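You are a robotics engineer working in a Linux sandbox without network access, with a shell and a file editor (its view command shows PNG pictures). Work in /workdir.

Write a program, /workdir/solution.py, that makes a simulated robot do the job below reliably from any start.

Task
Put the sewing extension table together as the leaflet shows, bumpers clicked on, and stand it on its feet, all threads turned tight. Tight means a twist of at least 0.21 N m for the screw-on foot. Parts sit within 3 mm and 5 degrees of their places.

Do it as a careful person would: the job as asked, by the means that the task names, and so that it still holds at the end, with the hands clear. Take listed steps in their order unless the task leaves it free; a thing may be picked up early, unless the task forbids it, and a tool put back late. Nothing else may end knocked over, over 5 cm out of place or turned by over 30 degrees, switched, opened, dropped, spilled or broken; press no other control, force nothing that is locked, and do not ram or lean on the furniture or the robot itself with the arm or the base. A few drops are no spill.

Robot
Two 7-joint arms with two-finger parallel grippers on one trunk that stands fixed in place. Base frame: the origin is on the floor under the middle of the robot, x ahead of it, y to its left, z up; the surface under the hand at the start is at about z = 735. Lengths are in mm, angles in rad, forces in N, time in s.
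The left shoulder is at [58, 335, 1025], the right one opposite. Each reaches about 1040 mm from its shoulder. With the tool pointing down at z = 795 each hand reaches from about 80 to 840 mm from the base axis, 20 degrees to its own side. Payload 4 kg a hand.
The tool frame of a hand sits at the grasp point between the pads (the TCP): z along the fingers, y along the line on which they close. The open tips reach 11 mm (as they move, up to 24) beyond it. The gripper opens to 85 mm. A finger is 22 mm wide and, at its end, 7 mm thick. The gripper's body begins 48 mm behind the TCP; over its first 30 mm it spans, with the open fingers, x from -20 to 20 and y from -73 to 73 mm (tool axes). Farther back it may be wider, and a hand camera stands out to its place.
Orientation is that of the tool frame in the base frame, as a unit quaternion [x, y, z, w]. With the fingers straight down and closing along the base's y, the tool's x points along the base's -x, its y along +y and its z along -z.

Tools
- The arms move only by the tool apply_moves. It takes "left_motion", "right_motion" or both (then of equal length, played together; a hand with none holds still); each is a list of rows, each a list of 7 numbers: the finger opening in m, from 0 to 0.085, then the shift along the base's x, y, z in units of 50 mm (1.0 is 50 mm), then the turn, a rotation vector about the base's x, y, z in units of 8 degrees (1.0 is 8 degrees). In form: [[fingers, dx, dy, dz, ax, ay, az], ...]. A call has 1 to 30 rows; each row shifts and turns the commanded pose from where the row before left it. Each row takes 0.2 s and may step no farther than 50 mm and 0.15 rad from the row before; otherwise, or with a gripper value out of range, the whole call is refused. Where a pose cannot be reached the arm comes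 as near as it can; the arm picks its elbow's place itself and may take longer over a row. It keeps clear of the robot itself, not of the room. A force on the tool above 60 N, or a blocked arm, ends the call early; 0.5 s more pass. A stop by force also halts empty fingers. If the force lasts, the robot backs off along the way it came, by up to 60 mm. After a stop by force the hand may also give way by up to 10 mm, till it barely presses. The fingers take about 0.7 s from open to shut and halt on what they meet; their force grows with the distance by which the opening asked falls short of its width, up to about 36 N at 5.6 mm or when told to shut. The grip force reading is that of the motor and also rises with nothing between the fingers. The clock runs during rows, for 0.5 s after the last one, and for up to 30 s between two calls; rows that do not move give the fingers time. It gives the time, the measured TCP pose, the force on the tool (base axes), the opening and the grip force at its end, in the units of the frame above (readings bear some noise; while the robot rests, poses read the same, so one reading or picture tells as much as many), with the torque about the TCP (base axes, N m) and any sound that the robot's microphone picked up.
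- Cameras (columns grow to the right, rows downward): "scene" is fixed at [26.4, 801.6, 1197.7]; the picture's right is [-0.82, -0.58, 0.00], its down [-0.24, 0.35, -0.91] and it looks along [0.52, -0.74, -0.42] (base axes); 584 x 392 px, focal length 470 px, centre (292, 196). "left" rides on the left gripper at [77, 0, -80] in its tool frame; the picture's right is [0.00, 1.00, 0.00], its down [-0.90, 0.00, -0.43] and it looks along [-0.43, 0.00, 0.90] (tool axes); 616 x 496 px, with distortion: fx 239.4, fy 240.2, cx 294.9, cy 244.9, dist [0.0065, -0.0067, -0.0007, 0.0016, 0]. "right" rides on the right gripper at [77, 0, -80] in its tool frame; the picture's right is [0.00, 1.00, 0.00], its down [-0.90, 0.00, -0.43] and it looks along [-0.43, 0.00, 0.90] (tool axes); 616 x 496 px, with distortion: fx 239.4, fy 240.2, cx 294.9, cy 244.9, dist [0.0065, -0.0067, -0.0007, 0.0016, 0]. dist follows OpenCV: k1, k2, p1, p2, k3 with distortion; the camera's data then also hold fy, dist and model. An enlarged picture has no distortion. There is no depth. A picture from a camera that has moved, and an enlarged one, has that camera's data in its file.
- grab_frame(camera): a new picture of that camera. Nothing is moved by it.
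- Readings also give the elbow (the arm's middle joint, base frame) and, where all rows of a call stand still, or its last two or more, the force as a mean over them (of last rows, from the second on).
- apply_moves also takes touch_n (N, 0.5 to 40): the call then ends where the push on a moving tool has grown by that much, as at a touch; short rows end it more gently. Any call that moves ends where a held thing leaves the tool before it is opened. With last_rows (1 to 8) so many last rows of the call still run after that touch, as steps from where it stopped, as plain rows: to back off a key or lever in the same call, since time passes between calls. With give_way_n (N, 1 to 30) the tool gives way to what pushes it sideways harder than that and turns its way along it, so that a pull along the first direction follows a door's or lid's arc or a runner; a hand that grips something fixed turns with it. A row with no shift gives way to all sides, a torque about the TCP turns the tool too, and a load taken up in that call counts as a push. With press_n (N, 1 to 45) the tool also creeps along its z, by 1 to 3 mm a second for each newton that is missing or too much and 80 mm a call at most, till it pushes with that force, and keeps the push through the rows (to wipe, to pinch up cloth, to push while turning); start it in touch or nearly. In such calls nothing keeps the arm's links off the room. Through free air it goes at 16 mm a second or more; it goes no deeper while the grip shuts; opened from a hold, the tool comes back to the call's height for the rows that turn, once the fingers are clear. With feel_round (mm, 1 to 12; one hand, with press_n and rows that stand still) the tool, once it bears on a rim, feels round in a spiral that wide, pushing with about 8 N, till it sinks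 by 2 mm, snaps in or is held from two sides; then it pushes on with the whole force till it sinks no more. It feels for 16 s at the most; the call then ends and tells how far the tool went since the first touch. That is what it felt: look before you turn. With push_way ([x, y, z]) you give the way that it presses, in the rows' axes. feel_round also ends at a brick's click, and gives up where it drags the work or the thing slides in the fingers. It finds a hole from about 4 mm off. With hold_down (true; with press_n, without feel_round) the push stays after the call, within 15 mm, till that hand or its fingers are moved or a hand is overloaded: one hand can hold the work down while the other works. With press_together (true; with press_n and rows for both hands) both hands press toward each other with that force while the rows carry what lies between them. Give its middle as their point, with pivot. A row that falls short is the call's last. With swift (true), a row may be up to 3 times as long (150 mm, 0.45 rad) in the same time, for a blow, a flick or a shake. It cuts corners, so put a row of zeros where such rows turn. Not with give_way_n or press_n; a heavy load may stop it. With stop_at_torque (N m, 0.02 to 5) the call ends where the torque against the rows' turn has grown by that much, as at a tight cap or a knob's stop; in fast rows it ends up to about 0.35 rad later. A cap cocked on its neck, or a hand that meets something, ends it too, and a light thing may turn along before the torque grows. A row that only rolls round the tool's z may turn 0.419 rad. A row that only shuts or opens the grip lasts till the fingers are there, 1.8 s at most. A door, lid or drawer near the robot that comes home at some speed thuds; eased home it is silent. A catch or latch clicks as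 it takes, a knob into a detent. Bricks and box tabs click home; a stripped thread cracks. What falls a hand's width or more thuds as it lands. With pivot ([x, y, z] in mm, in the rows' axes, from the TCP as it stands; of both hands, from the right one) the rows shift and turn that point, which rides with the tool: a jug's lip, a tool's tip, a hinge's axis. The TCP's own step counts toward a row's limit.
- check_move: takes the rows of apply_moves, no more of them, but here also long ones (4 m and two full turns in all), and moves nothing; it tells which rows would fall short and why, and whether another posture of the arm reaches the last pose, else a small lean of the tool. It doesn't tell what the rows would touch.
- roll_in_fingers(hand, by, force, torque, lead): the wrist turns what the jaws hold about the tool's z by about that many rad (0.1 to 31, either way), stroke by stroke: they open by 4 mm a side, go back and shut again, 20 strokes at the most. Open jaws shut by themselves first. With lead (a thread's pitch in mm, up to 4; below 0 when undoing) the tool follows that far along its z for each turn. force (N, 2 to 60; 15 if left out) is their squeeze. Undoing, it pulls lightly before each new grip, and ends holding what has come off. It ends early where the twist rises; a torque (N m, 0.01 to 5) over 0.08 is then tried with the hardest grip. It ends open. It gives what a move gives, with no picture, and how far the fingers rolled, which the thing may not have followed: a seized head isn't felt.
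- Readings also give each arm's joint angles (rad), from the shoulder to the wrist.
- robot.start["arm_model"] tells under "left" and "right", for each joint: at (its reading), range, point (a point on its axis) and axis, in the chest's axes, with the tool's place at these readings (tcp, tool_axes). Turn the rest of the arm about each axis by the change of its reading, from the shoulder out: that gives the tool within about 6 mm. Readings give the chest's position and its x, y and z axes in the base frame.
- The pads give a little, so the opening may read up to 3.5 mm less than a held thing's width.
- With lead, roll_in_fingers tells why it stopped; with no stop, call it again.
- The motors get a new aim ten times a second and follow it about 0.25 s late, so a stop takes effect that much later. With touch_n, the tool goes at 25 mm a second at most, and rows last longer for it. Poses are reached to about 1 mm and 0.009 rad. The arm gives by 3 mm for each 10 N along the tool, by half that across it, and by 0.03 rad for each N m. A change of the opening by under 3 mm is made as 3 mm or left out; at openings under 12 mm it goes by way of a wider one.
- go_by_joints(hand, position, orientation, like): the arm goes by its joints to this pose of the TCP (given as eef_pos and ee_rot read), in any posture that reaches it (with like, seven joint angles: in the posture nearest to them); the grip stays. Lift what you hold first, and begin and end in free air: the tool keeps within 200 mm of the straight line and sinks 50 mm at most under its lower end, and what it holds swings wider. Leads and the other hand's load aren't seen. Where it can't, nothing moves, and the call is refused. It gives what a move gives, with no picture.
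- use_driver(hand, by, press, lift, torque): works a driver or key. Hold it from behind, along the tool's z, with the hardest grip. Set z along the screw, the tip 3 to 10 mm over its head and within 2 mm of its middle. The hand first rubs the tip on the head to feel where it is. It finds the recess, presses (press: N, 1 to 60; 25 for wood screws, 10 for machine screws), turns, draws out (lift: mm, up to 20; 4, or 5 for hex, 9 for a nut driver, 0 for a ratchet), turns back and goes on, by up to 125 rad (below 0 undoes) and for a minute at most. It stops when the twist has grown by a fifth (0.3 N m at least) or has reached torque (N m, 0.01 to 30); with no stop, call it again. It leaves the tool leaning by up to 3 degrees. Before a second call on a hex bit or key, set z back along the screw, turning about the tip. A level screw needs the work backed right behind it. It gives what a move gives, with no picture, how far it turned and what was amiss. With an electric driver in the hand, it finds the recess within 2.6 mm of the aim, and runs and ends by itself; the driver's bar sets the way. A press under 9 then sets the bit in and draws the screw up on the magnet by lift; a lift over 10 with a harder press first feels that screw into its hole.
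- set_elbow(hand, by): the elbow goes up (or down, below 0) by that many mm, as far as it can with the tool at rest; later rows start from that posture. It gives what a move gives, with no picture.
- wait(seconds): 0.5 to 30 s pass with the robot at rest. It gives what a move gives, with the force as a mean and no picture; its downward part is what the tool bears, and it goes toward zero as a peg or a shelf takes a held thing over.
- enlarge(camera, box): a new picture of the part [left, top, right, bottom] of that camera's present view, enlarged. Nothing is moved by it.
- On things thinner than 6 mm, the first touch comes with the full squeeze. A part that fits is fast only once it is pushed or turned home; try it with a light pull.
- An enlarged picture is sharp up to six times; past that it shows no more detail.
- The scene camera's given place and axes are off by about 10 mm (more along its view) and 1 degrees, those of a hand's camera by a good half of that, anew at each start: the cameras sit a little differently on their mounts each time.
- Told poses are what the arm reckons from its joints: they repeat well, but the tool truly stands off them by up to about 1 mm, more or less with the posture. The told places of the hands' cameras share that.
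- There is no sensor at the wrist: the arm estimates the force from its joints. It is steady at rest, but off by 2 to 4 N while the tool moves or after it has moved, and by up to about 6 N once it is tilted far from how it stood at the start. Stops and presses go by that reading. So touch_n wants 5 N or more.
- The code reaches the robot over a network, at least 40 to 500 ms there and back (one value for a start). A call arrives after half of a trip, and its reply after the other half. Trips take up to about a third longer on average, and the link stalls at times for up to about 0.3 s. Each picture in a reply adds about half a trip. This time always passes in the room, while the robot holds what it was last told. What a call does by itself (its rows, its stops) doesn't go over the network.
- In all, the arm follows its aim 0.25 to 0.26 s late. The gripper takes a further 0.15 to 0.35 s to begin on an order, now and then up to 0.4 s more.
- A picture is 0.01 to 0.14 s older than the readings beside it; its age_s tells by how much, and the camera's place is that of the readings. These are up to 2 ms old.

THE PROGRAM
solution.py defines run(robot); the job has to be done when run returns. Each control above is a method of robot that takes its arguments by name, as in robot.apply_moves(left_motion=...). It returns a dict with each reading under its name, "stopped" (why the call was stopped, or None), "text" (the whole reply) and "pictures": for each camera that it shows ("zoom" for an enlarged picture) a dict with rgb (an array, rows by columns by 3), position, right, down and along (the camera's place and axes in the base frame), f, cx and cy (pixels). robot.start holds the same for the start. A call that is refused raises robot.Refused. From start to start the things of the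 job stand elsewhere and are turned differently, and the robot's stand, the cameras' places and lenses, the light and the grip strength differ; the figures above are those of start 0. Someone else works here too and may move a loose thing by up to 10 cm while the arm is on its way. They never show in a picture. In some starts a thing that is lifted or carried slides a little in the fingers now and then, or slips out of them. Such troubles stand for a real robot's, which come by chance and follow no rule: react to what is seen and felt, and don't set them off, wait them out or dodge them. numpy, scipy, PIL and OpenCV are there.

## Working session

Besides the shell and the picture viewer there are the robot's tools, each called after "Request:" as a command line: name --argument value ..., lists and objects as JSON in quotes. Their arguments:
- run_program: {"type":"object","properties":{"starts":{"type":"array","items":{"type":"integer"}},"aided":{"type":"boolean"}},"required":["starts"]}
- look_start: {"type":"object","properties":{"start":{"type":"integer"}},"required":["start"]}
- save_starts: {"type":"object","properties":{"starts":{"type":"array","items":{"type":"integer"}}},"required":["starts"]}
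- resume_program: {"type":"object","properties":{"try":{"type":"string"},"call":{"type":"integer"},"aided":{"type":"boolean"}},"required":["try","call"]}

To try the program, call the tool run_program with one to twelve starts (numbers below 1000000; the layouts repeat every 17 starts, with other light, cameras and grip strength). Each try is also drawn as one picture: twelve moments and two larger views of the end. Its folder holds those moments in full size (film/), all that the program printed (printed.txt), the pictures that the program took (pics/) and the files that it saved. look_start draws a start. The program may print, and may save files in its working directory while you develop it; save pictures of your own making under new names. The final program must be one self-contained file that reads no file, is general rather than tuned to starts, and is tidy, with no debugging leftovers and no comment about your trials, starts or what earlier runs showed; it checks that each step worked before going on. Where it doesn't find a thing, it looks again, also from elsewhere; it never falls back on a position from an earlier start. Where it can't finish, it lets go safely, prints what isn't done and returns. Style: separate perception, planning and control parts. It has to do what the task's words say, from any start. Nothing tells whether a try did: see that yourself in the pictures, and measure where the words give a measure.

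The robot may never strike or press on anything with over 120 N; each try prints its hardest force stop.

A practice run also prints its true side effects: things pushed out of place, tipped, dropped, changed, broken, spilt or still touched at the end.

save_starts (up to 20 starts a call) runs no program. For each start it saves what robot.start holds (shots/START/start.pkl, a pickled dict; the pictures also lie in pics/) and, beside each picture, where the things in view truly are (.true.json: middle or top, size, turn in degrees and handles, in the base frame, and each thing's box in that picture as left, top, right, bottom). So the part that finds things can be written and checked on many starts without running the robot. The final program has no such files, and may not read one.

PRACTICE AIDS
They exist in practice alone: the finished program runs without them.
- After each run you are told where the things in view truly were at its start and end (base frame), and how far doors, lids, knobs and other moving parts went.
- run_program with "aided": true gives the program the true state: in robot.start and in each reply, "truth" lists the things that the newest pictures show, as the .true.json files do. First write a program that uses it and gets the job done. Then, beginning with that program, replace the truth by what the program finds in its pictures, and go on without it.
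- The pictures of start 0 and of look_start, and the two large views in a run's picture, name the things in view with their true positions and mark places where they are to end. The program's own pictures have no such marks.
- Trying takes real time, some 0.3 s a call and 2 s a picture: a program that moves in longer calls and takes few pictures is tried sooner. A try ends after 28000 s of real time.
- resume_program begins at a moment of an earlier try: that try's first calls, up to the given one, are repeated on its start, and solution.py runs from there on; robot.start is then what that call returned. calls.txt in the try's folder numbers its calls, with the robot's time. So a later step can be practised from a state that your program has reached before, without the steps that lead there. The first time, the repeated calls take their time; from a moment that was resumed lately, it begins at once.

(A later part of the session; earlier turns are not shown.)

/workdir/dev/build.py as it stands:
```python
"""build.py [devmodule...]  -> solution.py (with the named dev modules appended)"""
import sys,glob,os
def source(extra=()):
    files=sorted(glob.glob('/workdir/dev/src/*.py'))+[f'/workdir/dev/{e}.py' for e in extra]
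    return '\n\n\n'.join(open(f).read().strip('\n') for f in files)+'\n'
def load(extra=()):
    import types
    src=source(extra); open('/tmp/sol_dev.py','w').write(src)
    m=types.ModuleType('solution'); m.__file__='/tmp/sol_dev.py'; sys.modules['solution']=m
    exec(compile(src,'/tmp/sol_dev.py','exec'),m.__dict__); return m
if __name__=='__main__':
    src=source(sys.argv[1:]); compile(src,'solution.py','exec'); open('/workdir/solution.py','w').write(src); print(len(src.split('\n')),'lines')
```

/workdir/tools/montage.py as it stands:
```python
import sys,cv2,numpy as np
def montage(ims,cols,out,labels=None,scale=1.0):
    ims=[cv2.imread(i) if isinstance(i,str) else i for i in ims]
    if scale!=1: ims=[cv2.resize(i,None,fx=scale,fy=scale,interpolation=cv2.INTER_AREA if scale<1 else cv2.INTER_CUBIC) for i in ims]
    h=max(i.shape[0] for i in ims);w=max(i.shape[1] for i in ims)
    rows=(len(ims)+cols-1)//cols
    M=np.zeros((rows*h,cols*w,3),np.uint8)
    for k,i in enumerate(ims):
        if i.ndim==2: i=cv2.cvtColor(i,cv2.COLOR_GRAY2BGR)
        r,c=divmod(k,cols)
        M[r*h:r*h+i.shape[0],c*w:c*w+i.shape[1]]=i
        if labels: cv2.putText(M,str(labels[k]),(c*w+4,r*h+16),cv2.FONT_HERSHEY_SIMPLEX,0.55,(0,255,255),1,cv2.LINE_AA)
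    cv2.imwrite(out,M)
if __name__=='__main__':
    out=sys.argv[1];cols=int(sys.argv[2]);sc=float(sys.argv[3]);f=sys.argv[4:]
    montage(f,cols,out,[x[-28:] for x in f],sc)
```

View /workdir/view/v.png

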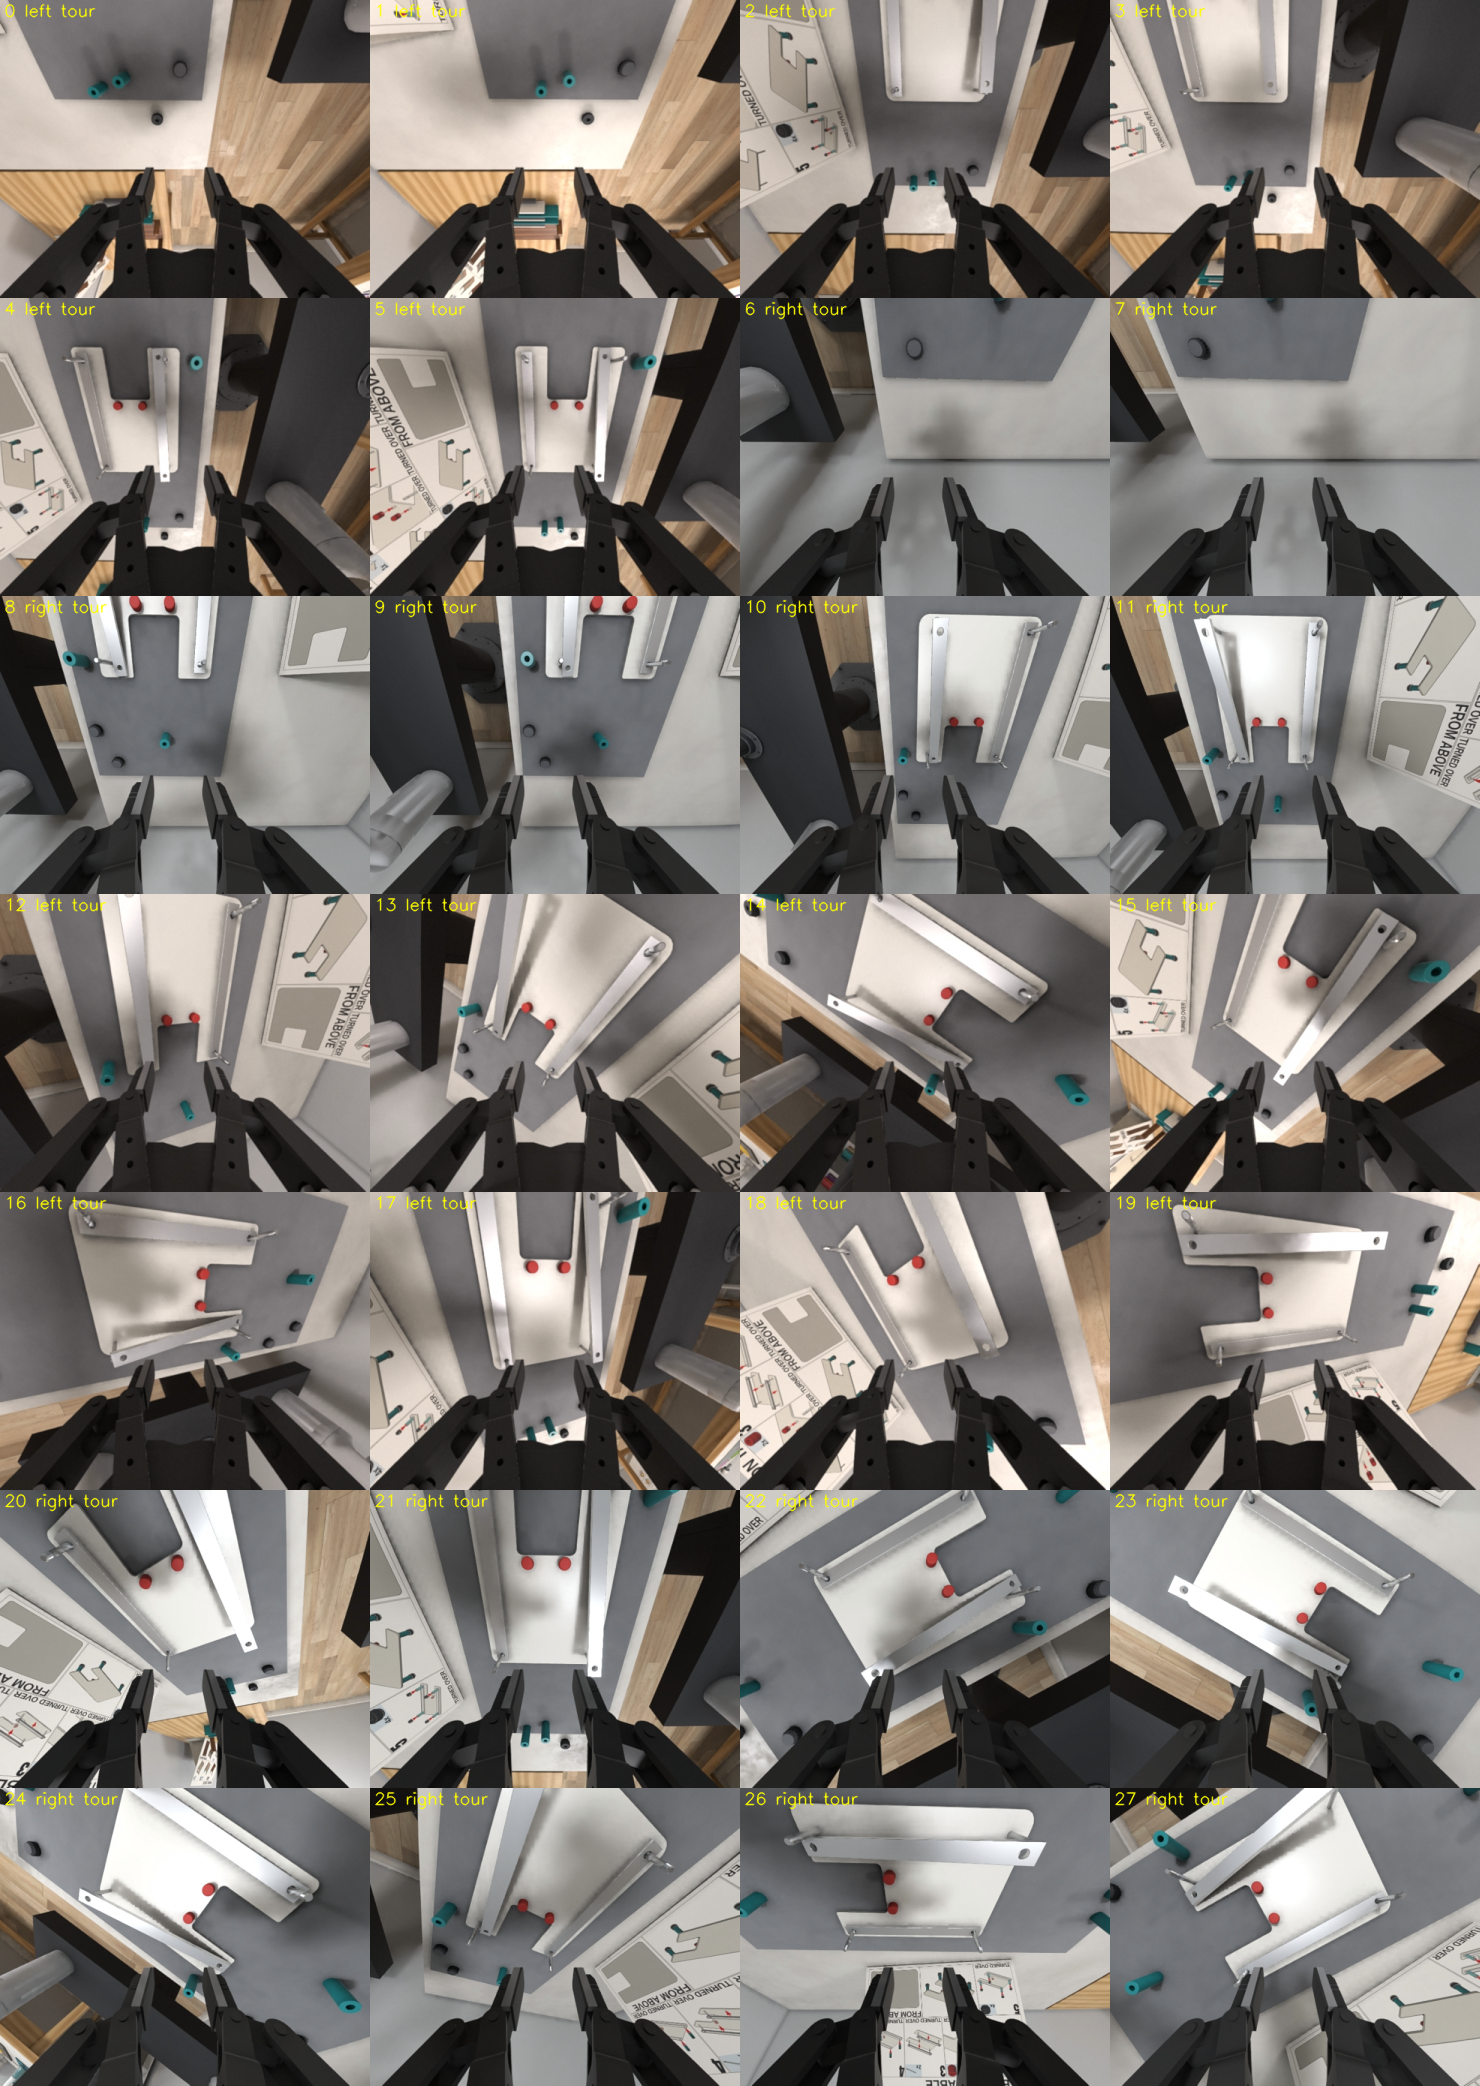

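```bash
cd /workdir; cat dev/data.py | head -60; cat dev/ck.py; cat dev/src/14_parts.py
```

```text
import sys,pickle,time,glob; sys.path.insert(0,'/workdir/dev'); sys.path.insert(0,'/workdir/tools')
import build; S=build.load(); globals().update({k:v for k,v in vars(S).items() if not k.startswith('__')})
from montage import montage
np.set_printoptions(precision=2,suppress=True,linewidth=200)
def mkview(o,cam):
    v=View.__new__(View); v.rgb=cv2.imdecode(o['rgb'],1); v.lens=Lens.__new__(Lens); vars(v.lens).update(o['lens']); v.camera=cam
    v.told=Pose(*o['told']); v.opening=o['opening']; v.other_hand=(Pose(*o['other'][:2]),o['other'][2]); v.channels={}; return v
def load(st):
    f=sorted(glob.glob(f'/workdir/runs/*_start{st}/data.pkl'))[-1]; d=pickle.load(open(f,'rb')); cams={}
    for s in ('left','right'):
        c=cams[s]=Camera.__new__(Camera); c.mount=Pose(*d['mount'][s]); c.error=Pose(); c.white=np.ones(3,'f4')
    d['cams']=cams
    d['survey']=[mkview(v,cams[s]) for s,v in d['survey']]
    d['calib']=[[mkview(v,cams[s]) for v in vs] for s,vs in d['calib']]
    d['close']=[(k,p,[mkview(v,cams[s]) for v in vs]) for s,k,p,vs in d['close']]
    return d
def bgr(v): return np.ascontiguousarray(v.rgb[...,::-1])
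def tr(d,name): return [t for t in d['truth'] if t['name'].endswith(name)]
def yaw(p): return np.degrees(np.arctan2(p.x[1],p.x[0]))
def sh(f): return f'{f.pose.p} z {f.pose.z} m {f.match:.2f} c {f.contrast:.1f} n {f.count} d {f.doubt:.2f}'
def prep(st):
    d=load(st); b=find_board(d['survey']); top=find_top(d['survey'],749.5); tops=[]
    for s,c in d['cams'].items(): tops.append(calibrate(c,top.pose,[g[0] for g in d['calib'] if g[0].camera is c]+[v for v in d['survey'] if v.camera is c]).pose)
    for v in d['survey']+[v for g in d['calib'] for v in g]: v.channels={}
    d['tops']=tops
    scene=Scene(); scene.top=fit_shape(TOP_SHAPE,top.pose,d['survey'],(8,4,2),ON_A_FLOOR).pose
    f=fit_shape(BOARD_SHAPE,b.pose,d['survey'],(14,8,4,3),ON_A_FLOOR); scene.board=f.pose; d['bfit']=f
    return d,scene
def draw(v,shape,pose,im=None,col=(0,255,255)):
    im=bgr(v) if im is None else im
    P=pose.put(shape.edges(pose.take(v.pose.p))[0])
    for u in v.project(P): cv2.circle(im,tuple(int(round(x*4)) for x in np.clip(u,-999,9999)),3,col,-1,cv2.LINE_AA,2)
    return im
import sys,os,types; sys.path.insert(0,'/workdir/dev'); import build
os.chdir('/tmp')
m=build.load(['hooks']); globals().update({k:v for k,v in vars(m).items() if not k.startswith('__') and k!='print'})
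import builtins
def _note(*a): builtins.print(' '.join(map(m._fmt,a)))
def load(tr,call,quiet=True):
    m.note=(lambda *a:None) if quiet else _note
    link=m.Link.__new__(m.Link); link.sounds=[]; m._D['link']=link
    scene,arms,link.readings=m._U(open(f'/workdir/runs/{tr}/ck/{call}.pkl','rb')).load()
    return scene,arms
# ======================================================================================
# Models: the kit and the workplace
# ======================================================================================

@dataclass(eq=False)
class Kind:
    """A kind of part. Its frame lies at its middle, with z away from the top when it is fitted."""

    name: str
    solids: list
    tint: str           # the picture channel in which it stands out
    places: list        # where its underside sits, in the top's frame
    mouth: float        # how high above the top's face it meets its stud or pin
    drive: float        # how much of its way from there it may have to be pressed or screwed
    reversible: bool    # whether it fits either way up

    def __post_init__(self):
        self.skin = np.vstack([solid.skin(4) for solid in self.solids])
        _, self.width, self.height = np.ptp(self.skin, axis=0)


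PLATE = 5.5
STUD_HEIGHT, PIN_HEIGHT = 62.0, 10.5
STUDS = [(x, y) for x in (-125, 125) for y in (-85, 85)]
PINS = [(38, -28), (38, 28)]
BRACE_HOLES, BRACE_HOLE_RADIUS = (-125, 125), 5.0
TOP_SOLIDS = [Box.spanning((-150, 50), (-110, 110), (-PLATE, 0)),
              Box.spanning((50, 150), (45, 110), (-PLATE, 0)),
              Box.spanning((50, 150), (-110, -45), (-PLATE, 0))]
TOP_POSTS = ([Cylinder.spanning(4, (0, STUD_HEIGHT), x, y) for x, y in STUDS]
             + [Cylinder.spanning(3.5, (0, PIN_HEIGHT), x, y) for x, y in PINS])

BUMPER = Kind("bumper", [Cylinder.spanning(9, (-8, 8))], "red",
              [(x, y, 0) for x, y in PINS], PIN_HEIGHT, 4.0, False)
BRACE = Kind("brace", [Box.spanning((-140, 140), (-11, 11), (-4, 4))], "light",
             [(0, -85, 0), (0, 85, 0)], STUD_HEIGHT, 0.0, True)
LEG = Kind("leg", [Cylinder.spanning(11, (-23, 23))], "teal",
           [(x, y, 8) for x, y in STUDS], STUD_HEIGHT, 0.0, True)
FOOT = Kind("foot", [Cylinder.spanning(14.3, (-9, 4)), Cylinder.spanning(12, (4, 9))], "dark",
            [(x, y, 54) for x, y in STUDS], STUD_HEIGHT, 6.0, False)
KINDS = (BUMPER, BRACE, LEG, FOOT)
TABLE_HEIGHT = PLATE + 54 + FOOT.height
TABLE_CORNERS = np.array(list(itertools.product((-150, 150), (-110, 110), (-PLATE, TABLE_HEIGHT - PLATE))))

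# The board's frame lies on the middle of its face, with x away from the robot.
BENCH_HEIGHT = 735.0
BOARD_HALF, BOARD_THICKNESS = np.array([170.0, 400.0]), 9.0
BOARD = Box.spanning((-170, 170), (-400, 400), (-BOARD_THICKNESS, 0))
BENCH = Box.spanning((-260, 900), (-900, 900), (-100, -BOARD_THICKNESS))
WORK_AREA = np.array([260.0, 560.0])
# The hands stay clear of what may stand past the bench's ends and behind it.
WALL = Box.spanning((-900, 900), (-1200, -610), (-100, 1000))
SURROUNDINGS = [WALL, Box.spanning((-260, 900), (600, 1200), (-100, 70)),
                Box.spanning((410, 900), (-900, 900), (-100, 1000))]
# The leaflet leans back. Its frame lies on the middle of its lower edge, with z up its face.
LEAFLET_WIDTH, LEAFLET_HEIGHT, LEAFLET_LEAN = 420.0, 297.0, 26.6 * DEG


def is_on_its_face(top):
    return top.z[2] > 0.9


def is_on_its_feet(top):
    return top.z[2] < -np.cos(4 * DEG)


@dataclass(eq=False)
class Part:
    kind: Kind
    pose: Pose

    def solids(self):
        return placed(self.kind.solids, self.pose)


@dataclass(eq=False)
class Seat:
    """The place of one part on the top."""

    kind: Kind
    pose: Pose
    filled: bool = False
    turned: float = 0.0     # how far a foot has been screwed on
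    presses: int = 0        # how often a bumper has been pressed
    home: bool = False      # whether a bumper has clicked, or a foot is tight

    @property
    def approach(self):
        """How high above its seat the part meets its stud or pin."""
        return self.kind.mouth - self.pose.p[2] + self.kind.height / 2


@dataclass
class Scene:
    """What is known of the workplace."""

    board: Pose = None
    top: Pose = None
    leaflet: Box = None
    loose: list = field(default_factory=list)
    held: list = field(default_factory=list)        # the kinds of the parts that are in a hand
    blanks: list = field(default_factory=list)      # where a closer look found no part
    surveys: int = 0
    seats: list = field(default_factory=lambda: [Seat(kind, Pose(place + Z * kind.height / 2))
                                                 for kind in KINDS for place in kind.places])

    def open_seats(self, kind):
        return [seat for seat in self.seats if seat.kind is kind and not seat.filled]

    def is_assembled(self):
        return all(seat.filled for seat in self.seats)

    def clear_height(self):
        """The height above which nothing of the kit stands in the way."""
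        return self.top.put(TABLE_CORNERS)[:, 2].max() + 27

    def missing(self, kind):
        """How many parts of a kind are not accounted for."""
        return len(self.open_seats(kind)) - self.held.count(kind) - sum(part.kind is kind for part in self.loose)

    def relevel(self, rise):
        """Lifts everything, so that heights agree with what the working arm has just measured."""
        self.board, self.top = self.board.shifted(rise * Z), self.top.shifted(rise * Z)
        for part in self.loose:
            part.pose = part.pose.shifted(rise * Z)

    def fitted(self):
        """The parts that are on the top, in the top's frame."""
        return [Part(seat.kind, seat.pose) for seat in self.seats if seat.filled]

    def upper_solids(self):
        """All that stands on the top's face, in the top's frame."""
        return TOP_POSTS + [solid for part in self.fitted() for solid in part.solids()]

    def ground(self):
        return placed([BOARD, BENCH], self.board)

    def surfaces(self):
        """What a loose part may rest on."""
        return self.ground() + placed(TOP_SOLIDS, self.top)

    def things(self, but=None):
        """Whatever stands on those surfaces, but for one loose part."""
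        loose = [solid for part in self.loose if part is not but for solid in part.solids()]
        return placed(self.upper_solids(), self.top) + loose

    def keep_off(self):
        """What has no part in the job."""
        return placed(SURROUNDINGS, self.board) + [self.leaflet]

    def floor_at(self, point):
        """The height of the surface under a point."""
        tops = [(solid.pose.p[2] + solid.half[2], solid) for solid in self.surfaces()]
        return max((height for height, solid in tops if solid.distance(level(point) + height * Z) < 0.5),
                   default=self.board.p[2] - BOARD_THICKNESS)
```

```bash
cd /workdir; cat dev/src/42_looking.py; cat dev/src/50_job.py
```

```text
# ======================================================================================
# Control: looking
# ======================================================================================

USUAL_MIDDLE = np.array([455.0, 75.0, LOOKOUT_HEIGHT])


def tour(scene, arm, poses):
    """Pictures from those of the poses that the arm can get to. It ends parked."""
    views = []
    for pose in poses:
        try:
            travel(scene, arm, pose)
        except Setback:
            continue
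        views.append(arm.look())
    park(scene, arm)
    return views


def survey(scene, arms, middle, span=75):
    """Pictures of the whole work area."""
    for arm in arms:
        park(scene, arm)
    return [view for arm in arms for view in tour(scene, arm, survey_poses(scene, arm, middle, span))]


def take_stock(scene, arms, middle, views):
    """Lists the loose parts. Any that do not show are sought on their seats, and from over the board's edges."""
    scene.loose = []
    list_loose_parts(scene, views)
    for seat in scene.seats:
        if not seat.filled and scene.missing(seat.kind):
            seat.filled = is_seated(scene, seat, views)
    if any(scene.missing(kind) for kind in KINDS):
        list_loose_parts(scene, survey(scene, arms, middle, span=BOARD_HALF[0]))


def measure_workplace(scene, arms, middle):
    """Finds the board, the top, the leaflet and the parts, and calibrates both hand cameras on the top."""
    views = survey(scene, arms, middle)
    board, top = find_board(views), find_top(views, BENCH_HEIGHT + BOARD_THICKNESS + PLATE)
    if min(board.match, top.match) < 0.05 or np.any(abs(board.pose.take(top.pose.p)[:2]) > WORK_AREA):
        raise Setback("the board and the top were not found")
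    scene.board, scene.top = board.pose, top.pose
    scene.leaflet = leaflet_room(leaflet_pose(scene.board, 205, 0))
    tops, near_views = [], []
    for arm in arms:
        near = tour(scene, arm, calibration_poses(scene, arm))
        fit = calibrate(arm.camera, scene.top, near + [view for view in views if view.camera is arm.camera])
        if fit.match < 0.7:
            arm.camera.error = Pose()
            raise Setback(f"the {arm.side} camera could not be calibrated")
        tops.append(fit.pose)
        near_views += near
    for view in views + near_views:
        view.channels.clear()
    scene.top = Pose(np.mean([top.p for top in tops], axis=0), axes(Z, tops[-1].x))
    board = fit_shape(BOARD_SHAPE, scene.board.at_height(scene.top.p[2] - PLATE), views, (14, 8, 4, 3), ON_A_FLOOR)
    note("board", board)
    if board.match < 0.25:
        raise Setback("the board was not found")
    scene.board = board.pose
    scene.leaflet = find_leaflet(scene.board, views + near_views) or scene.leaflet
    take_stock(scene, arms, scene.board.at_height(middle[2]).p, views)


def find_workplace(scene, arms):
    for shift in ((0, 0, 0), (50, 90, 30), (-40, -90, 30), (0, 0, 60)):
        try:
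            return measure_workplace(scene, arms, USUAL_MIDDLE + shift)
        except Setback as setback:
            print(f"Looking again: {setback}.")
    raise GaveUp("the workplace was not made out")


def look_round(scene, arms):
    """Finds the top and the loose parts anew, from places that differ a little each time."""
    scene.surveys += 1
    height = max(LOOKOUT_HEIGHT, scene.clear_height() + 70)
    middle = scene.board.at_height(height).p + 25 * heading(2.4 * scene.surveys) - 15 * X
    views = survey(scene, arms, middle)
    if not track_top(scene, views):
        raise Setback("the top was not found")
    take_stock(scene, arms, middle, views)


def track_top(scene, views, screens=(), leeway=5.0):
    """Brings the top's pose up to date. Given several views, it searches for a top that is not where it was."""
    screens = list(screens) + [solid for part in scene.loose for solid in part.solids()]
    top = locate_top(scene, scene.top, views, screens, leeway)
    if top is None and len(views) > 1:
        top = search_top(scene, views, screens)
    if top is not None:
        if is_on_its_face(top):
            scene.relevel(top.p[2] - PLATE - scene.board.p[2])
        scene.top = top
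    return top is not None


def load_solids(arm, view):
    return placed(arm.load.part.kind.solids, view.tool @ arm.load.grip.part) if arm.load else []


def sight_top(scene, arm):
    """Measures the top from where the hand is and, if too little of it shows, also from farther up."""
    views, last, here = [arm.look()], scene.top, arm.pose
    if not track_top(scene, views, load_solids(arm, views[0])):
        arm.move(here.shifted(90 * Z))
        views.append(arm.look())
        arm.move(here)
        if not track_top(scene, views, load_solids(arm, views[0]) + load_solids(arm, views[1])):
            raise Setback("the top is not in sight")
    if length(scene.top.put(TOP_SHAPE.points) - last.put(TOP_SHAPE.points)).max() > 15:
        raise Setback("the top has moved")
    return views[0]


def glance_at_top(scene, arm):
    """Refines the top's pose from close by, as far as its edges show. Gives the tool's pose at that moment."""
    view = arm.look()
    track_top(scene, [view], load_solids(arm, view), leeway=0.5)
    return view.tool


def inspect(scene, transfer):
    """Measures a loose part from close by, if possible with the hand that is to take it."""
    part, views = transfer.part, []
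    for arm in (transfer.arm, transfer.arm.other):
        poses = plan_lookouts(scene, arm, transfer)
        if poses is not None:
            break
    else:
        raise Setback(f"the {part.kind.name} cannot be looked at")
    get_ready(scene, arm, transfer.grip.opening)
    travel(scene, arm, poses[0])
    for pose in poses:
        if pose is not poses[0] and arm.move(pose):
            raise Setback(f"the {arm.side} hand was stopped on its way")
        views.append(arm.look() if part.kind is BRACE else arm.look(part.pose.p, 45))
    pose = examine(scene, part, views)
    if pose is None:
        scene.blanks.append(part.pose.p)
        scene.loose.remove(part)
        raise Setback(f"the {part.kind.name} is not where it was")
    sunk = gap(scene.surfaces(), pose.put(part.kind.skin))
    if abs(sunk) < 3:
        scene.relevel(sunk)
    part.pose = pose


def check_seat(scene, arm, seat):
    """Whether a part shows on its seat, from where the hand is or from beside that."""
    views = []
    for shift in (0, 50):
        if shift:
            arm.shift(shift * unit(level(scene.top.p - scene.top.put(seat.pose.p))))
        view = sight_top(scene, arm)
        views.append(view if seat.kind is BRACE else arm.look(scene.top.put(seat.pose.p), 40))
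        if is_seated(scene, seat, views):
            return True
    return False
# ======================================================================================
# The job
# ======================================================================================

MOST_SETBACKS, MOST_STEPS, MOST_PRESSES = 30, 120, 3


def make_room(scene, arms, kind):
    """Pushes a part of a kind, or else one that lies next to it, into the open, if that can be done."""
    wanted = [part for part in scene.loose if part.kind is kind]
    beside = [part for part in scene.loose if part.kind is not kind
              and any(gap(part.solids(), other.pose.put(kind.skin)) < 25 for other in wanted)]
    for part in wanted + beside:
        nudge = plan_nudging(scene, arms, part)
        if nudge is not None:
            push(scene, nudge)
            return


def fetch(scene, arms, kind):
    """Takes up the next part of a kind, after a close look at it with the hand that takes it."""
    transfer, examiners = plan_next(scene, arms, kind), []
    if transfer is None:
        make_room(scene, arms, kind)
        raise Setback(f"no {kind.name} was found that a hand can take")
    while transfer is not None and transfer.arm not in examiners:
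        inspect(scene, transfer)
        examiners.append(transfer.arm)
        seats = [transfer.seat] + [seat for seat in scene.open_seats(kind) if seat is not transfer.seat]
        transfer = plan_for(scene, arms, transfer.part, seats)
    if transfer is not None:
        take(scene, transfer)


def next_step(scene, arms):
    """Does the next thing that the leaflet asks for. Gives whether there was one."""
    for arm in arms:
        if arm.load:
            park(scene, arm.other)
            (mount if arm.load.direct and arm.load.failures < 2 else set_down)(scene, arm)
            return True
    for seat in scene.seats:
        if seat.kind is BUMPER and seat.filled and not seat.home and seat.presses < MOST_PRESSES:
            press_again(scene, arms, seat)
            return True
    for kind in KINDS:
        if scene.open_seats(kind):
            fetch(scene, arms, kind)
            return True
    for seat in scene.seats:
        if seat.kind is FOOT and not seat.home:
            screw_home(scene, arms, seat)
            return True
    if not is_on_its_feet(scene.top):
        turn_over(scene, arms)
        return True
    return False


def back_off(scene, arms):
    """Frees the hands of everything but a part that they carry, and lifts them clear."""
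    arms[0].link.call("wait", seconds=1.5)
    for arm in arms:
        if arm.load and holds(arm):
            arm.load.failures += 1
        else:
            let_go(scene, arm, max(arm.opening + 8, 40))
        rise(scene, arm)


def finish(scene, arms):
    setbacks, stale = 0, False
    for _ in range(MOST_STEPS):
        try:
            if stale and all(arm.load is None or arm.load.failures % 3 == 0 for arm in arms):
                look_round(scene, arms)
                stale = False
            checkpoint(scene, arms)
            if not next_step(scene, arms):
                return
        except (Setback, ValueError) as setback:     # the latter from pictures that no shape can be fitted to
            print(f"Trying again: {setback}.")
            setbacks, stale = setbacks + 1, True
            if setbacks > MOST_SETBACKS:
                raise GaveUp(f"too many setbacks, the last being that {setback}") from None
            back_off(scene, arms)
    raise GaveUp("it took too many steps")


def stand_down(scene, arms):
    """Puts down whatever the hands still hold, and takes them clear."""
    for arm in arms:
        with contextlib.suppress(Setback):
            if arm.load and holds(arm):
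                set_down(scene, arm)
        if arm.load and holds(arm):
            lower(arm, BENCH_HEIGHT, 20, TOUCH)
        let_go(scene, arm, max(arm.opening + 8, 40))
        rise(scene, arm)
    for arm in arms:
        with contextlib.suppress(Setback):
            park(scene, arm)


def left_to_do(scene):
    """What is missing from the job, in words."""
    faults = [f"a {seat.kind.name} is not fitted" for seat in scene.seats if not seat.filled]
    for kind, fault in ((BUMPER, "a bumper has not clicked"), (FOOT, "a foot is not tight")):
        faults += [fault for seat in scene.seats if seat.kind is kind and seat.filled and not seat.home]
    if scene.top is None or not is_on_its_feet(scene.top):
        faults.append("the table does not stand on its feet")
    return faults


def run(robot):
    scene, arms = Scene(), make_arms(robot)
    try:
        find_workplace(scene, arms)
        finish(scene, arms)
    except Exception as reason:     # whatever went wrong, the hands have to let go safely
        print(f"Giving up: {reason}.")
    stand_down(scene, arms)
    faults = left_to_do(scene)
    print(f"Not done: {'; '.join(faults)}." if faults else "Done: the table is put together and stands on its feet.")
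```

```bash
cd /workdir; cat dev/src/32_grips.py dev/src/34_transfers.py
```

```text
# ======================================================================================
# Planning: grips
# ======================================================================================

FLOOR_ROOM = 1.5        # left between the finger tips and what lies under them
SLACKS = (8.0, 4.0)     # left between each open finger and the part
MOST_LEAN = 61 * DEG
GRIP_DEPTH = {BUMPER: 5.0, BRACE: 2.4, LEG: 4.0, FOOT: 6.9}     # of the finger tips below the middle


@dataclass
class Grip:
    tool: Pose          # where the tool takes the part
    part: Pose          # the part in the tool frame
    width: float        # between the pads
    slack: float
    up: np.ndarray      # the direction in the part's frame that points up when it is let go
    turns_left: int = 0
    cost: float = 0.0

    @property
    def opening(self):
        return self.width + 2 * self.slack


def is_ready(part):
    """Whether a part stands as it will be fitted."""
    return angle_between(part.pose.z, Z) < 4 * DEG


def facings(kind, frame):
    """The ways in which an upright part's x may point within a frame without changing its look."""
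    return [frame.x, -frame.x] if kind is BRACE else circle(24)


def upright_grips(part):
    """Sets of grips from which a part can be fitted, best first. Those in a set differ only in their facing."""
    kind = part.kind
    # A brace is held a little off its middle, so that the hand's camera sees the hole at its front.
    for slack, offset in itertools.product(SLACKS, (30, 50, 0, -30) if kind is BRACE else (0,)):
        tool = downward((offset, 0, tip_reach(kind.width) - GRIP_DEPTH[kind]), X)
        yield [Grip(Pose(part.pose.p, axes(Z, facing)) @ tool, tool.inverse(), kind.width, slack, Z)
               for facing in facings(kind, part.pose)]


def grip_frames(part):
    """Ways to come at a part: a pose of the part that looks like its own, the tool's axes in it, and a cost."""
    pose = part.pose
    if part.kind is BRACE:
        rolls, leans = (0, 8, -8, 15, -15), (0, 15, -15)
        for sign, offset, roll, lean in itertools.product((-1, 1), range(-90, 91, 30), rolls, leans):
            frame = downward(offset * X, sign * X).turned(roll * DEG * X).turned(lean * DEG * Y)
            yield pose, frame, abs(offset) / 15 + abs(roll) / 6 + abs(lean) / 10
        return
    if abs(pose.z[2]) > np.cos(6 * DEG):
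        ways = [(Pose(pose.p, axes(pose.z, facing)), Y) for facing in circle(16)]
    else:
        ways = [(Pose(pose.p, axes(pose.z, Z)), across) for across in (Y, -Y, Z, -Z)[:4 if abs(pose.z[2]) < 0.2 else 2]]
    leans = np.array([0, 15, -15, 31, -31, 38, -38, 45, -45, 52, -52]) * DEG
    for (pose, across), lean in itertools.product(ways, leans):
        down = np.cross(across, np.cross(across, Z @ pose.R))
        yield pose, Pose(R=axes(down, np.cross(across, down))).turned(lean * across), 4 * abs(lean) + 5 * lean ** 4


def resting_ups(kind, across):
    """The directions in a part's frame that may point up when it is set down from a grip.

    Each comes with the number of quarter turns that the part then still needs.
    """
    if kind is BRACE:
        return [(np.cross(X, across) * np.sign(across[1]), 0)]
    lying = [(X, 1), (-X, 1)]
    return lying if abs(across[2]) > 0.5 else [(Z, 0), (-Z, 0 if kind.reversible else 2)] + lying


def extent(kind, way):
    """How far a part reaches from its middle along a direction of its frame."""
    return (kind.skin @ way).max()


def contact_points(kind, frame):
    """For each pad, the points of a part on which it can bear, in a frame with the tool's axes."""
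    body = kind.solids[0]
    if kind is BRACE:
        return frame.take(np.array([[(frame.p[0], y, z) for z in spread(-3.5, 3.5, 0.5)] for y in (-11, 11)]))
    if abs(frame.y[2]) > 0.5:
        return frame.take(np.vstack([share * body.half[0] * circle(16) for share in (0.6, 0.85)]))[None]
    return frame.take(body.pose.put(np.clip(spread(-1, 1, 0.05) * body.half[2], -9, 9)[:, None] * Z))[None]


def deepest_grip(kind, frame, floors, width, slack):
    """Slides the tool from a frame at the part to where its pads cover most while its tips clear the floors.

    All is in the part's frame. Gives the tool's pose and the share of a full hold.
    """
    alongs = [0.0] if kind is BRACE else spread(-12, 12, 1.5)
    along, depth = (grid.reshape(-1, 1, 1) for grid in np.meshgrid(alongs, spread(-8, 12, 0.5)))
    tips = along * X + depth * Z
    corners = np.array([(x, sign * y, 0) for x in (-PAD_HALF_WIDTH, 0, PAD_HALF_WIDTH) for sign in (-1, 1)
                        for y in (width / 2, width / 2 + 7, width / 2 + slack + 7)])
    clear = np.min([floor.distance(frame.put(tips + corners)).min(axis=1) for floor in floors], axis=0) >= FLOOR_ROOM
    contacts = contact_points(kind, frame)
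    inside = np.minimum(PAD_HALF_WIDTH - abs(contacts[..., 0] - along), depth - contacts[..., 2])
    hold = np.clip(inside / 2, 0, 1).mean(axis=2).min(axis=1) * clear
    best = np.argmax(hold - 0.004 * abs(along).ravel())
    return Pose(frame.put(tips[best, 0] - tip_reach(width) * Z), frame.R), hold[best]


def free_grips(scene, part):
    """The grips by which a part can be shifted or turned, best first."""
    kind, grips = part.kind, []
    for pose, frame, cost in grip_frames(part):
        width, floors = 2 * extent(kind, frame.y), placed(scene.surfaces(), pose.inverse())
        for (up, turns_left), slack in itertools.product(resting_ups(kind, frame.y), SLACKS):
            last_lean = angle_between(-frame.z, up)
            if last_lean > MOST_LEAN:
                continue
            last_floor = Box.spanning((-300, 300), (-300, 300), (-50, 0)).moved(resting_frame(kind, up, frame.y))
            tool, hold = deepest_grip(kind, frame, floors + [last_floor], width, slack)
            if hold > 0.25 and gap([last_floor], tool.put(hand_skin(width + 2 * slack))) > 0.5:
                grips.append(Grip(pose @ tool, tool.inverse(), width, slack, up, turns_left,
                                  cost + 12 * (1 - hold) - 0.5 * slack + 5 * last_lean ** 4))
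    return sorted(grips, key=lambda grip: (grip.turns_left, grip.cost))


def resting_frame(kind, up, across):
    """The floor's frame in that of a part which rests with a direction up."""
    return Pose(-up * extent(kind, -up), axes(up, across))
# ======================================================================================
# Planning: which hand takes which part where
# ======================================================================================

EASY_RADIUS = 470.0     # the distance from its shoulder at which a hand works best
LONGEST_NUDGE = 50.0
SPARE_GRIPS = 3         # how many ways there have to be to turn a part on from where it is set down


@dataclass
class Transfer:
    """The carrying of one part by one hand."""

    arm: "Arm"
    part: Part
    grip: Grip
    seat: Seat
    direct: bool        # whether the part goes straight on to its seat, or is set down first
    receiver: "Arm"     # the arm that is to fit it
    first_sight: Pose = None
    failures: int = 0


class Berths:
    """Rates the poses in which an arm could work, coming down on them from above."""

    def __init__(self, scene, arm, but=None, other_joints=None):
        self.scene, self.arm = scene, arm
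        self.things, self.surfaces = scene.things(but) + scene.keep_off() + [TRUNK], scene.surfaces()
        self.other_joints = arm.other.chain.reach(park_pose(scene, arm.other)) if other_joints is None else other_joints

    def posture(self, tool):
        """The joint angles above a pose, if the arm can go down to it without nearing the other one."""
        chain = self.arm.chain
        low = chain.reach(tool)
        high = None if low is None else chain.reach(carry_pose(self.scene, tool, hand_skin(30)))
        if high is None or abs(high - low).max() > 0.7:
            return None
        return high if min(arm_gap(self.arm, joints, self.other_joints) for joints in (low, high)) > 15 else None

    def cost(self, tool, opening):
        """How awkward a pose is for a hand with this opening; infinite if it is out of the question."""
        joints = self.posture(tool)
        if joints is None:
            return np.inf
        points = tool.put(hand_skin(opening))
        room = min(gap(self.things, points + rise * Z) for rise in (0, 15, 35, 70))
        if room < 2.5 or gap(self.surfaces, points) < 0.5:
            return np.inf
        return 40 / room + 0.5 * abs(joints - self.arm.joints)[4:].sum() + (strain(self.arm, tool.p) / 150) ** 2

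    def best(self, tools, opening, extra=lambda tool: 0.0):
        """The least awkward of some poses; None if none will do."""
        costs = [self.cost(tool, opening) for tool in tools]
        costs = [cost + extra(tool) if cost < np.inf else cost for cost, tool in zip(costs, tools)]
        return tools[int(np.argmin(costs))] if min(costs, default=np.inf) < np.inf else None


def strain(arm, point):
    """How far a point lies from where an arm works best."""
    return abs(length(level(point - arm.chain.shoulder)) - EASY_RADIUS)


def awkwardness(scene, arm, part, seat):
    return strain(arm, part.pose.p) ** 4 + strain(arm, scene.top.put(seat.pose.p)) ** 4


def seated_tool(scene, seat, facing, part_in_tool):
    """The tool's pose when a held part is in its seat with its x toward `facing`."""
    return Pose(scene.top.put(seat.pose.p), axes(Z, facing)) @ part_in_tool.inverse()


def plan_mounting(scene, transfer):
    """The tool's pose in which a part is best put on its seat; None if there is none."""
    seat, grip, berths = transfer.seat, transfer.grip, Berths(scene, transfer.arm, but=transfer.part)
    tools = [seated_tool(scene, seat, facing, grip.part) for facing in facings(seat.kind, scene.top)]
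    if seat.kind is FOOT:
        tools = [tool for tool in tools if berths.posture(tool) is not None]
        rolls = {tool: free_roll(berths, tool, transfer.arm.chain.reach(tool), grip.opening) for tool in tools}
        return berths.best([tool for tool in tools if rolls[tool] > 2], grip.opening, lambda tool: -10 * rolls[tool])
    return berths.best(tools, grip.opening, lambda tool: -tool.x @ unit(level(scene.top.p - tool.p)))


def free_spots(scene, transfer):
    """Points on level floors with room round them, best for both arms of a transfer first."""
    grid = scene.board.put([(x, y, 0) for x in spread(-125, 125, 25) for y in spread(-350, 350, 25)])
    things = scene.things(but=transfer.part) + scene.keep_off()
    room = np.min([solid.distance(grid + 10 * Z) for solid in things], axis=0)
    costs = [max(strain(transfer.receiver, point) - 90, 0) + max(strain(transfer.arm, point) - 160, 0)
             + 0.03 * length(point - transfer.part.pose.p) + max(60 - length(point - transfer.part.pose.p), 0)
             - min(space, 120) for point, space in zip(grid, room)]
    for point in grid[np.argsort(costs)]:
        floors = [scene.floor_at(point + shift) for shift in (22 if transfer.part.kind is BRACE else 36) * circle(8)]
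        if np.ptp(floors) < 0.5:
            yield level(point) + floors[0] * Z


def onward_tools(scene, part, turns_left):
    """The tool's poses, in a resting part's frame, for the grips that bring it a step nearer to upright."""
    grips = [grip for grip in free_grips(scene, part) if grip.turns_left < turns_left and grip.slack == SLACKS[0]]
    return [(part.pose.inverse() @ grip.tool, grip.opening) for grip in grips]


def plan_setting_down(scene, transfer):
    """The tool's pose in which a part is best set down, so that it can be taken on; None if there is none."""
    kind, grip, onward = transfer.part.kind, transfer.grip, None
    giving, receiving, spare = (Berths(scene, arm, but=transfer.part)
                                for arm in (transfer.arm, transfer.receiver, transfer.receiver.other))
    resting = resting_frame(kind, grip.up, grip.part.R[1]).inverse()

    def can_be_taken(pose):
        if grip.turns_left == 0:
            return any(receiving.posture(downward(pose.p + 20 * Z, way)) is not None for way in (pose.x, -pose.x))
        ways = (True for tool, opening in onward for berths in (receiving, spare)
                if berths.cost(pose @ tool, opening) < np.inf)
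        return sum(itertools.islice(ways, SPARE_GRIPS)) == SPARE_GRIPS

    for spot in itertools.islice(free_spots(scene, transfer), 60):
        options = []
        for facing in circle(12) @ scene.board.R.T:
            pose = Pose(spot, axes(Z, facing)) @ resting
            points = pose.put(kind.skin)
            if gap(giving.things, points) > 6 and gap(giving.surfaces, points) > -0.3:
                options.append((giving.cost(pose @ grip.part.inverse(), grip.opening), pose))
        for cost, pose in sorted(options, key=lambda option: option[0]):
            if grip.turns_left and onward is None:
                onward = onward_tools(scene, Part(kind, pose), grip.turns_left)
            if cost < np.inf and can_be_taken(pose):
                return pose @ grip.part.inverse()
    return None


def plan_fitting(scene, arm, part, seat):
    """A transfer that takes a part straight to a seat; None if the arm cannot do that."""
    berths = Berths(scene, arm, but=part)
    for grips in upright_grips(part):
        costs = [berths.cost(grip.tool, grip.opening) for grip in grips]
        transfer = Transfer(arm, part, grips[int(np.argmin(costs))], seat, True, arm)
        if min(costs) < np.inf and plan_mounting(scene, transfer) is not None:
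            return transfer
    return None


def receiver_for(scene, arms, part, seat):
    """The arm that is best able to put a part on a seat; None if neither is."""
    for arm in sorted(arms, key=lambda arm: strain(arm, scene.top.put(seat.pose.p))):
        if any(plan_mounting(scene, Transfer(arm, part, grips[0], seat, True, arm)) for grips in upright_grips(part)):
            return arm
    return None


def plan_shifting(scene, arms, part, seat):
    """A transfer that turns a part toward upright, or takes it to a better place; None if there is none."""
    receiver = receiver_for(scene, (arms[0], arms[0].other), part, seat)
    if receiver is None:
        return None
    berths = [Berths(scene, arm, but=part) for arm in arms]
    for _, grips in itertools.groupby(free_grips(scene, part), key=lambda grip: grip.turns_left):
        options = [(grip.cost + each.cost(grip.tool, grip.opening),
                    Transfer(each.arm, part, grip, seat, False, receiver)) for grip in grips for each in berths]
        for cost, transfer in sorted(options, key=lambda option: option[0])[:6]:
            if cost < np.inf and plan_setting_down(scene, transfer) is not None:
                return transfer
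    return None


def plan_for(scene, arms, part, seats):
    """The best transfer of one part by one of the arms, the first of the seats being preferred."""
    if is_ready(part):
        for seat in seats:
            for arm in sorted(arms, key=lambda arm: awkwardness(scene, arm, part, seat)):
                transfer = plan_fitting(scene, arm, part, seat)
                if transfer:
                    return transfer
    return plan_shifting(scene, arms, part, seats[0])


def plan_next(scene, arms, kind):
    """The next transfer toward filling the seats of a kind; None if there is none."""
    parts, seats = [part for part in scene.loose if part.kind is kind], scene.open_seats(kind)
    costs = np.array([[min(awkwardness(scene, arm, part, seat) for arm in arms) for seat in seats]
                      for part in parts]).reshape(len(parts), len(seats))
    pairs = [(parts[i], seats[j]) for i, j in zip(*optimize.linear_sum_assignment(costs))]
    for part, seat in sorted(pairs, key=lambda pair: -pair[0].pose.p[1]):
        transfer = plan_for(scene, arms, part, [seat] + [other for other in seats if other is not seat])
        if transfer:
            return transfer
    return None


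@dataclass
class Nudge:
    """A push with the shut fingers that takes a hemmed-in part into the open."""

    arm: "Arm"
    start: Pose
    shift: np.ndarray


def free_run(scene, part, way):
    """How far a part can be pushed along a level direction without meeting anything or leaving the board."""
    points, things = part.pose.put(part.kind.skin), scene.things(but=part) + scene.keep_off()
    room = min(gap(things, points), 2) - 0.5
    bounds = np.maximum(abs(scene.board.take(part.pose.p)[:2]) + 3, BOARD_HALF - 25)
    for run in np.arange(0, LONGEST_NUDGE, 5):
        shift = (run + 5) * way
        if (gap(things, points + shift) < room or gap(scene.surfaces(), points + shift) < -2
                or np.any(abs(scene.board.take(part.pose.p + shift)[:2]) > bounds)):
            return run
    return LONGEST_NUDGE


def pushing_tools(scene, part, way, run):
    """Poses of the shut fingers just behind a part, from which they can push it along a level direction."""
    leans = np.vstack([0 * X, 18 * DEG * circle(4), 34 * DEG * circle(4)])
    for facing, lean in itertools.product(circle(4) @ axes(Z, way).T, leans):
        frame = axes(-Z, facing) @ turn(lean)
        tips = part.pose.p - way * (extent(part.kind, -way @ part.pose.R) + 11 + 4 * abs(facing @ way))
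        floor = max(scene.floor_at(tips + shift + step * way) for shift in 13 * circle(4) for step in (0, run))
        tool = Pose(tips - tip_reach(0) * frame[:, 2], frame)
        tool = tool.shifted(Z * (floor + 2.5 - tool.put(hand_skin(0))[:, 2].min()))
        if floor < part.pose.p[2] - 2 and gap(part.solids(), tool.put(hand_skin(0))) > 1:
            yield tool


def plan_nudging(scene, arms, part):
    """The nudge that gives a part most room; None if there is none."""
    options, berths = [], [Berths(scene, arm, but=part) for arm in arms]
    things, points = berths[0].things, part.pose.put(part.kind.skin)
    for way in circle(4) @ axes(Z, part.pose.x).T if part.kind is BRACE else circle(24):
        longest = free_run(scene, part, way)
        for tool in pushing_tools(scene, part, way, longest) if longest > 10 else ():
            hand = tool.put(hand_skin(0))
            runs = list(itertools.takewhile(lambda run: gap(things, hand + run * way) > 3, spread(0, longest, 10)))
            if len(runs) > 2:
                gain = gap(things, points + runs[-1] * way, 50) + 0.1 * runs[-1] - 10 * angle_between(tool.z, -Z)
                options.append((gain, tool, runs[-1] * way))
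    for _, tool, shift in sorted(options, key=lambda option: -option[0]):
        for each in berths:
            if each.cost(tool, 0) + each.cost(tool.shifted(shift), 0) < np.inf:
                return Nudge(each.arm, tool, shift)
    return None
```

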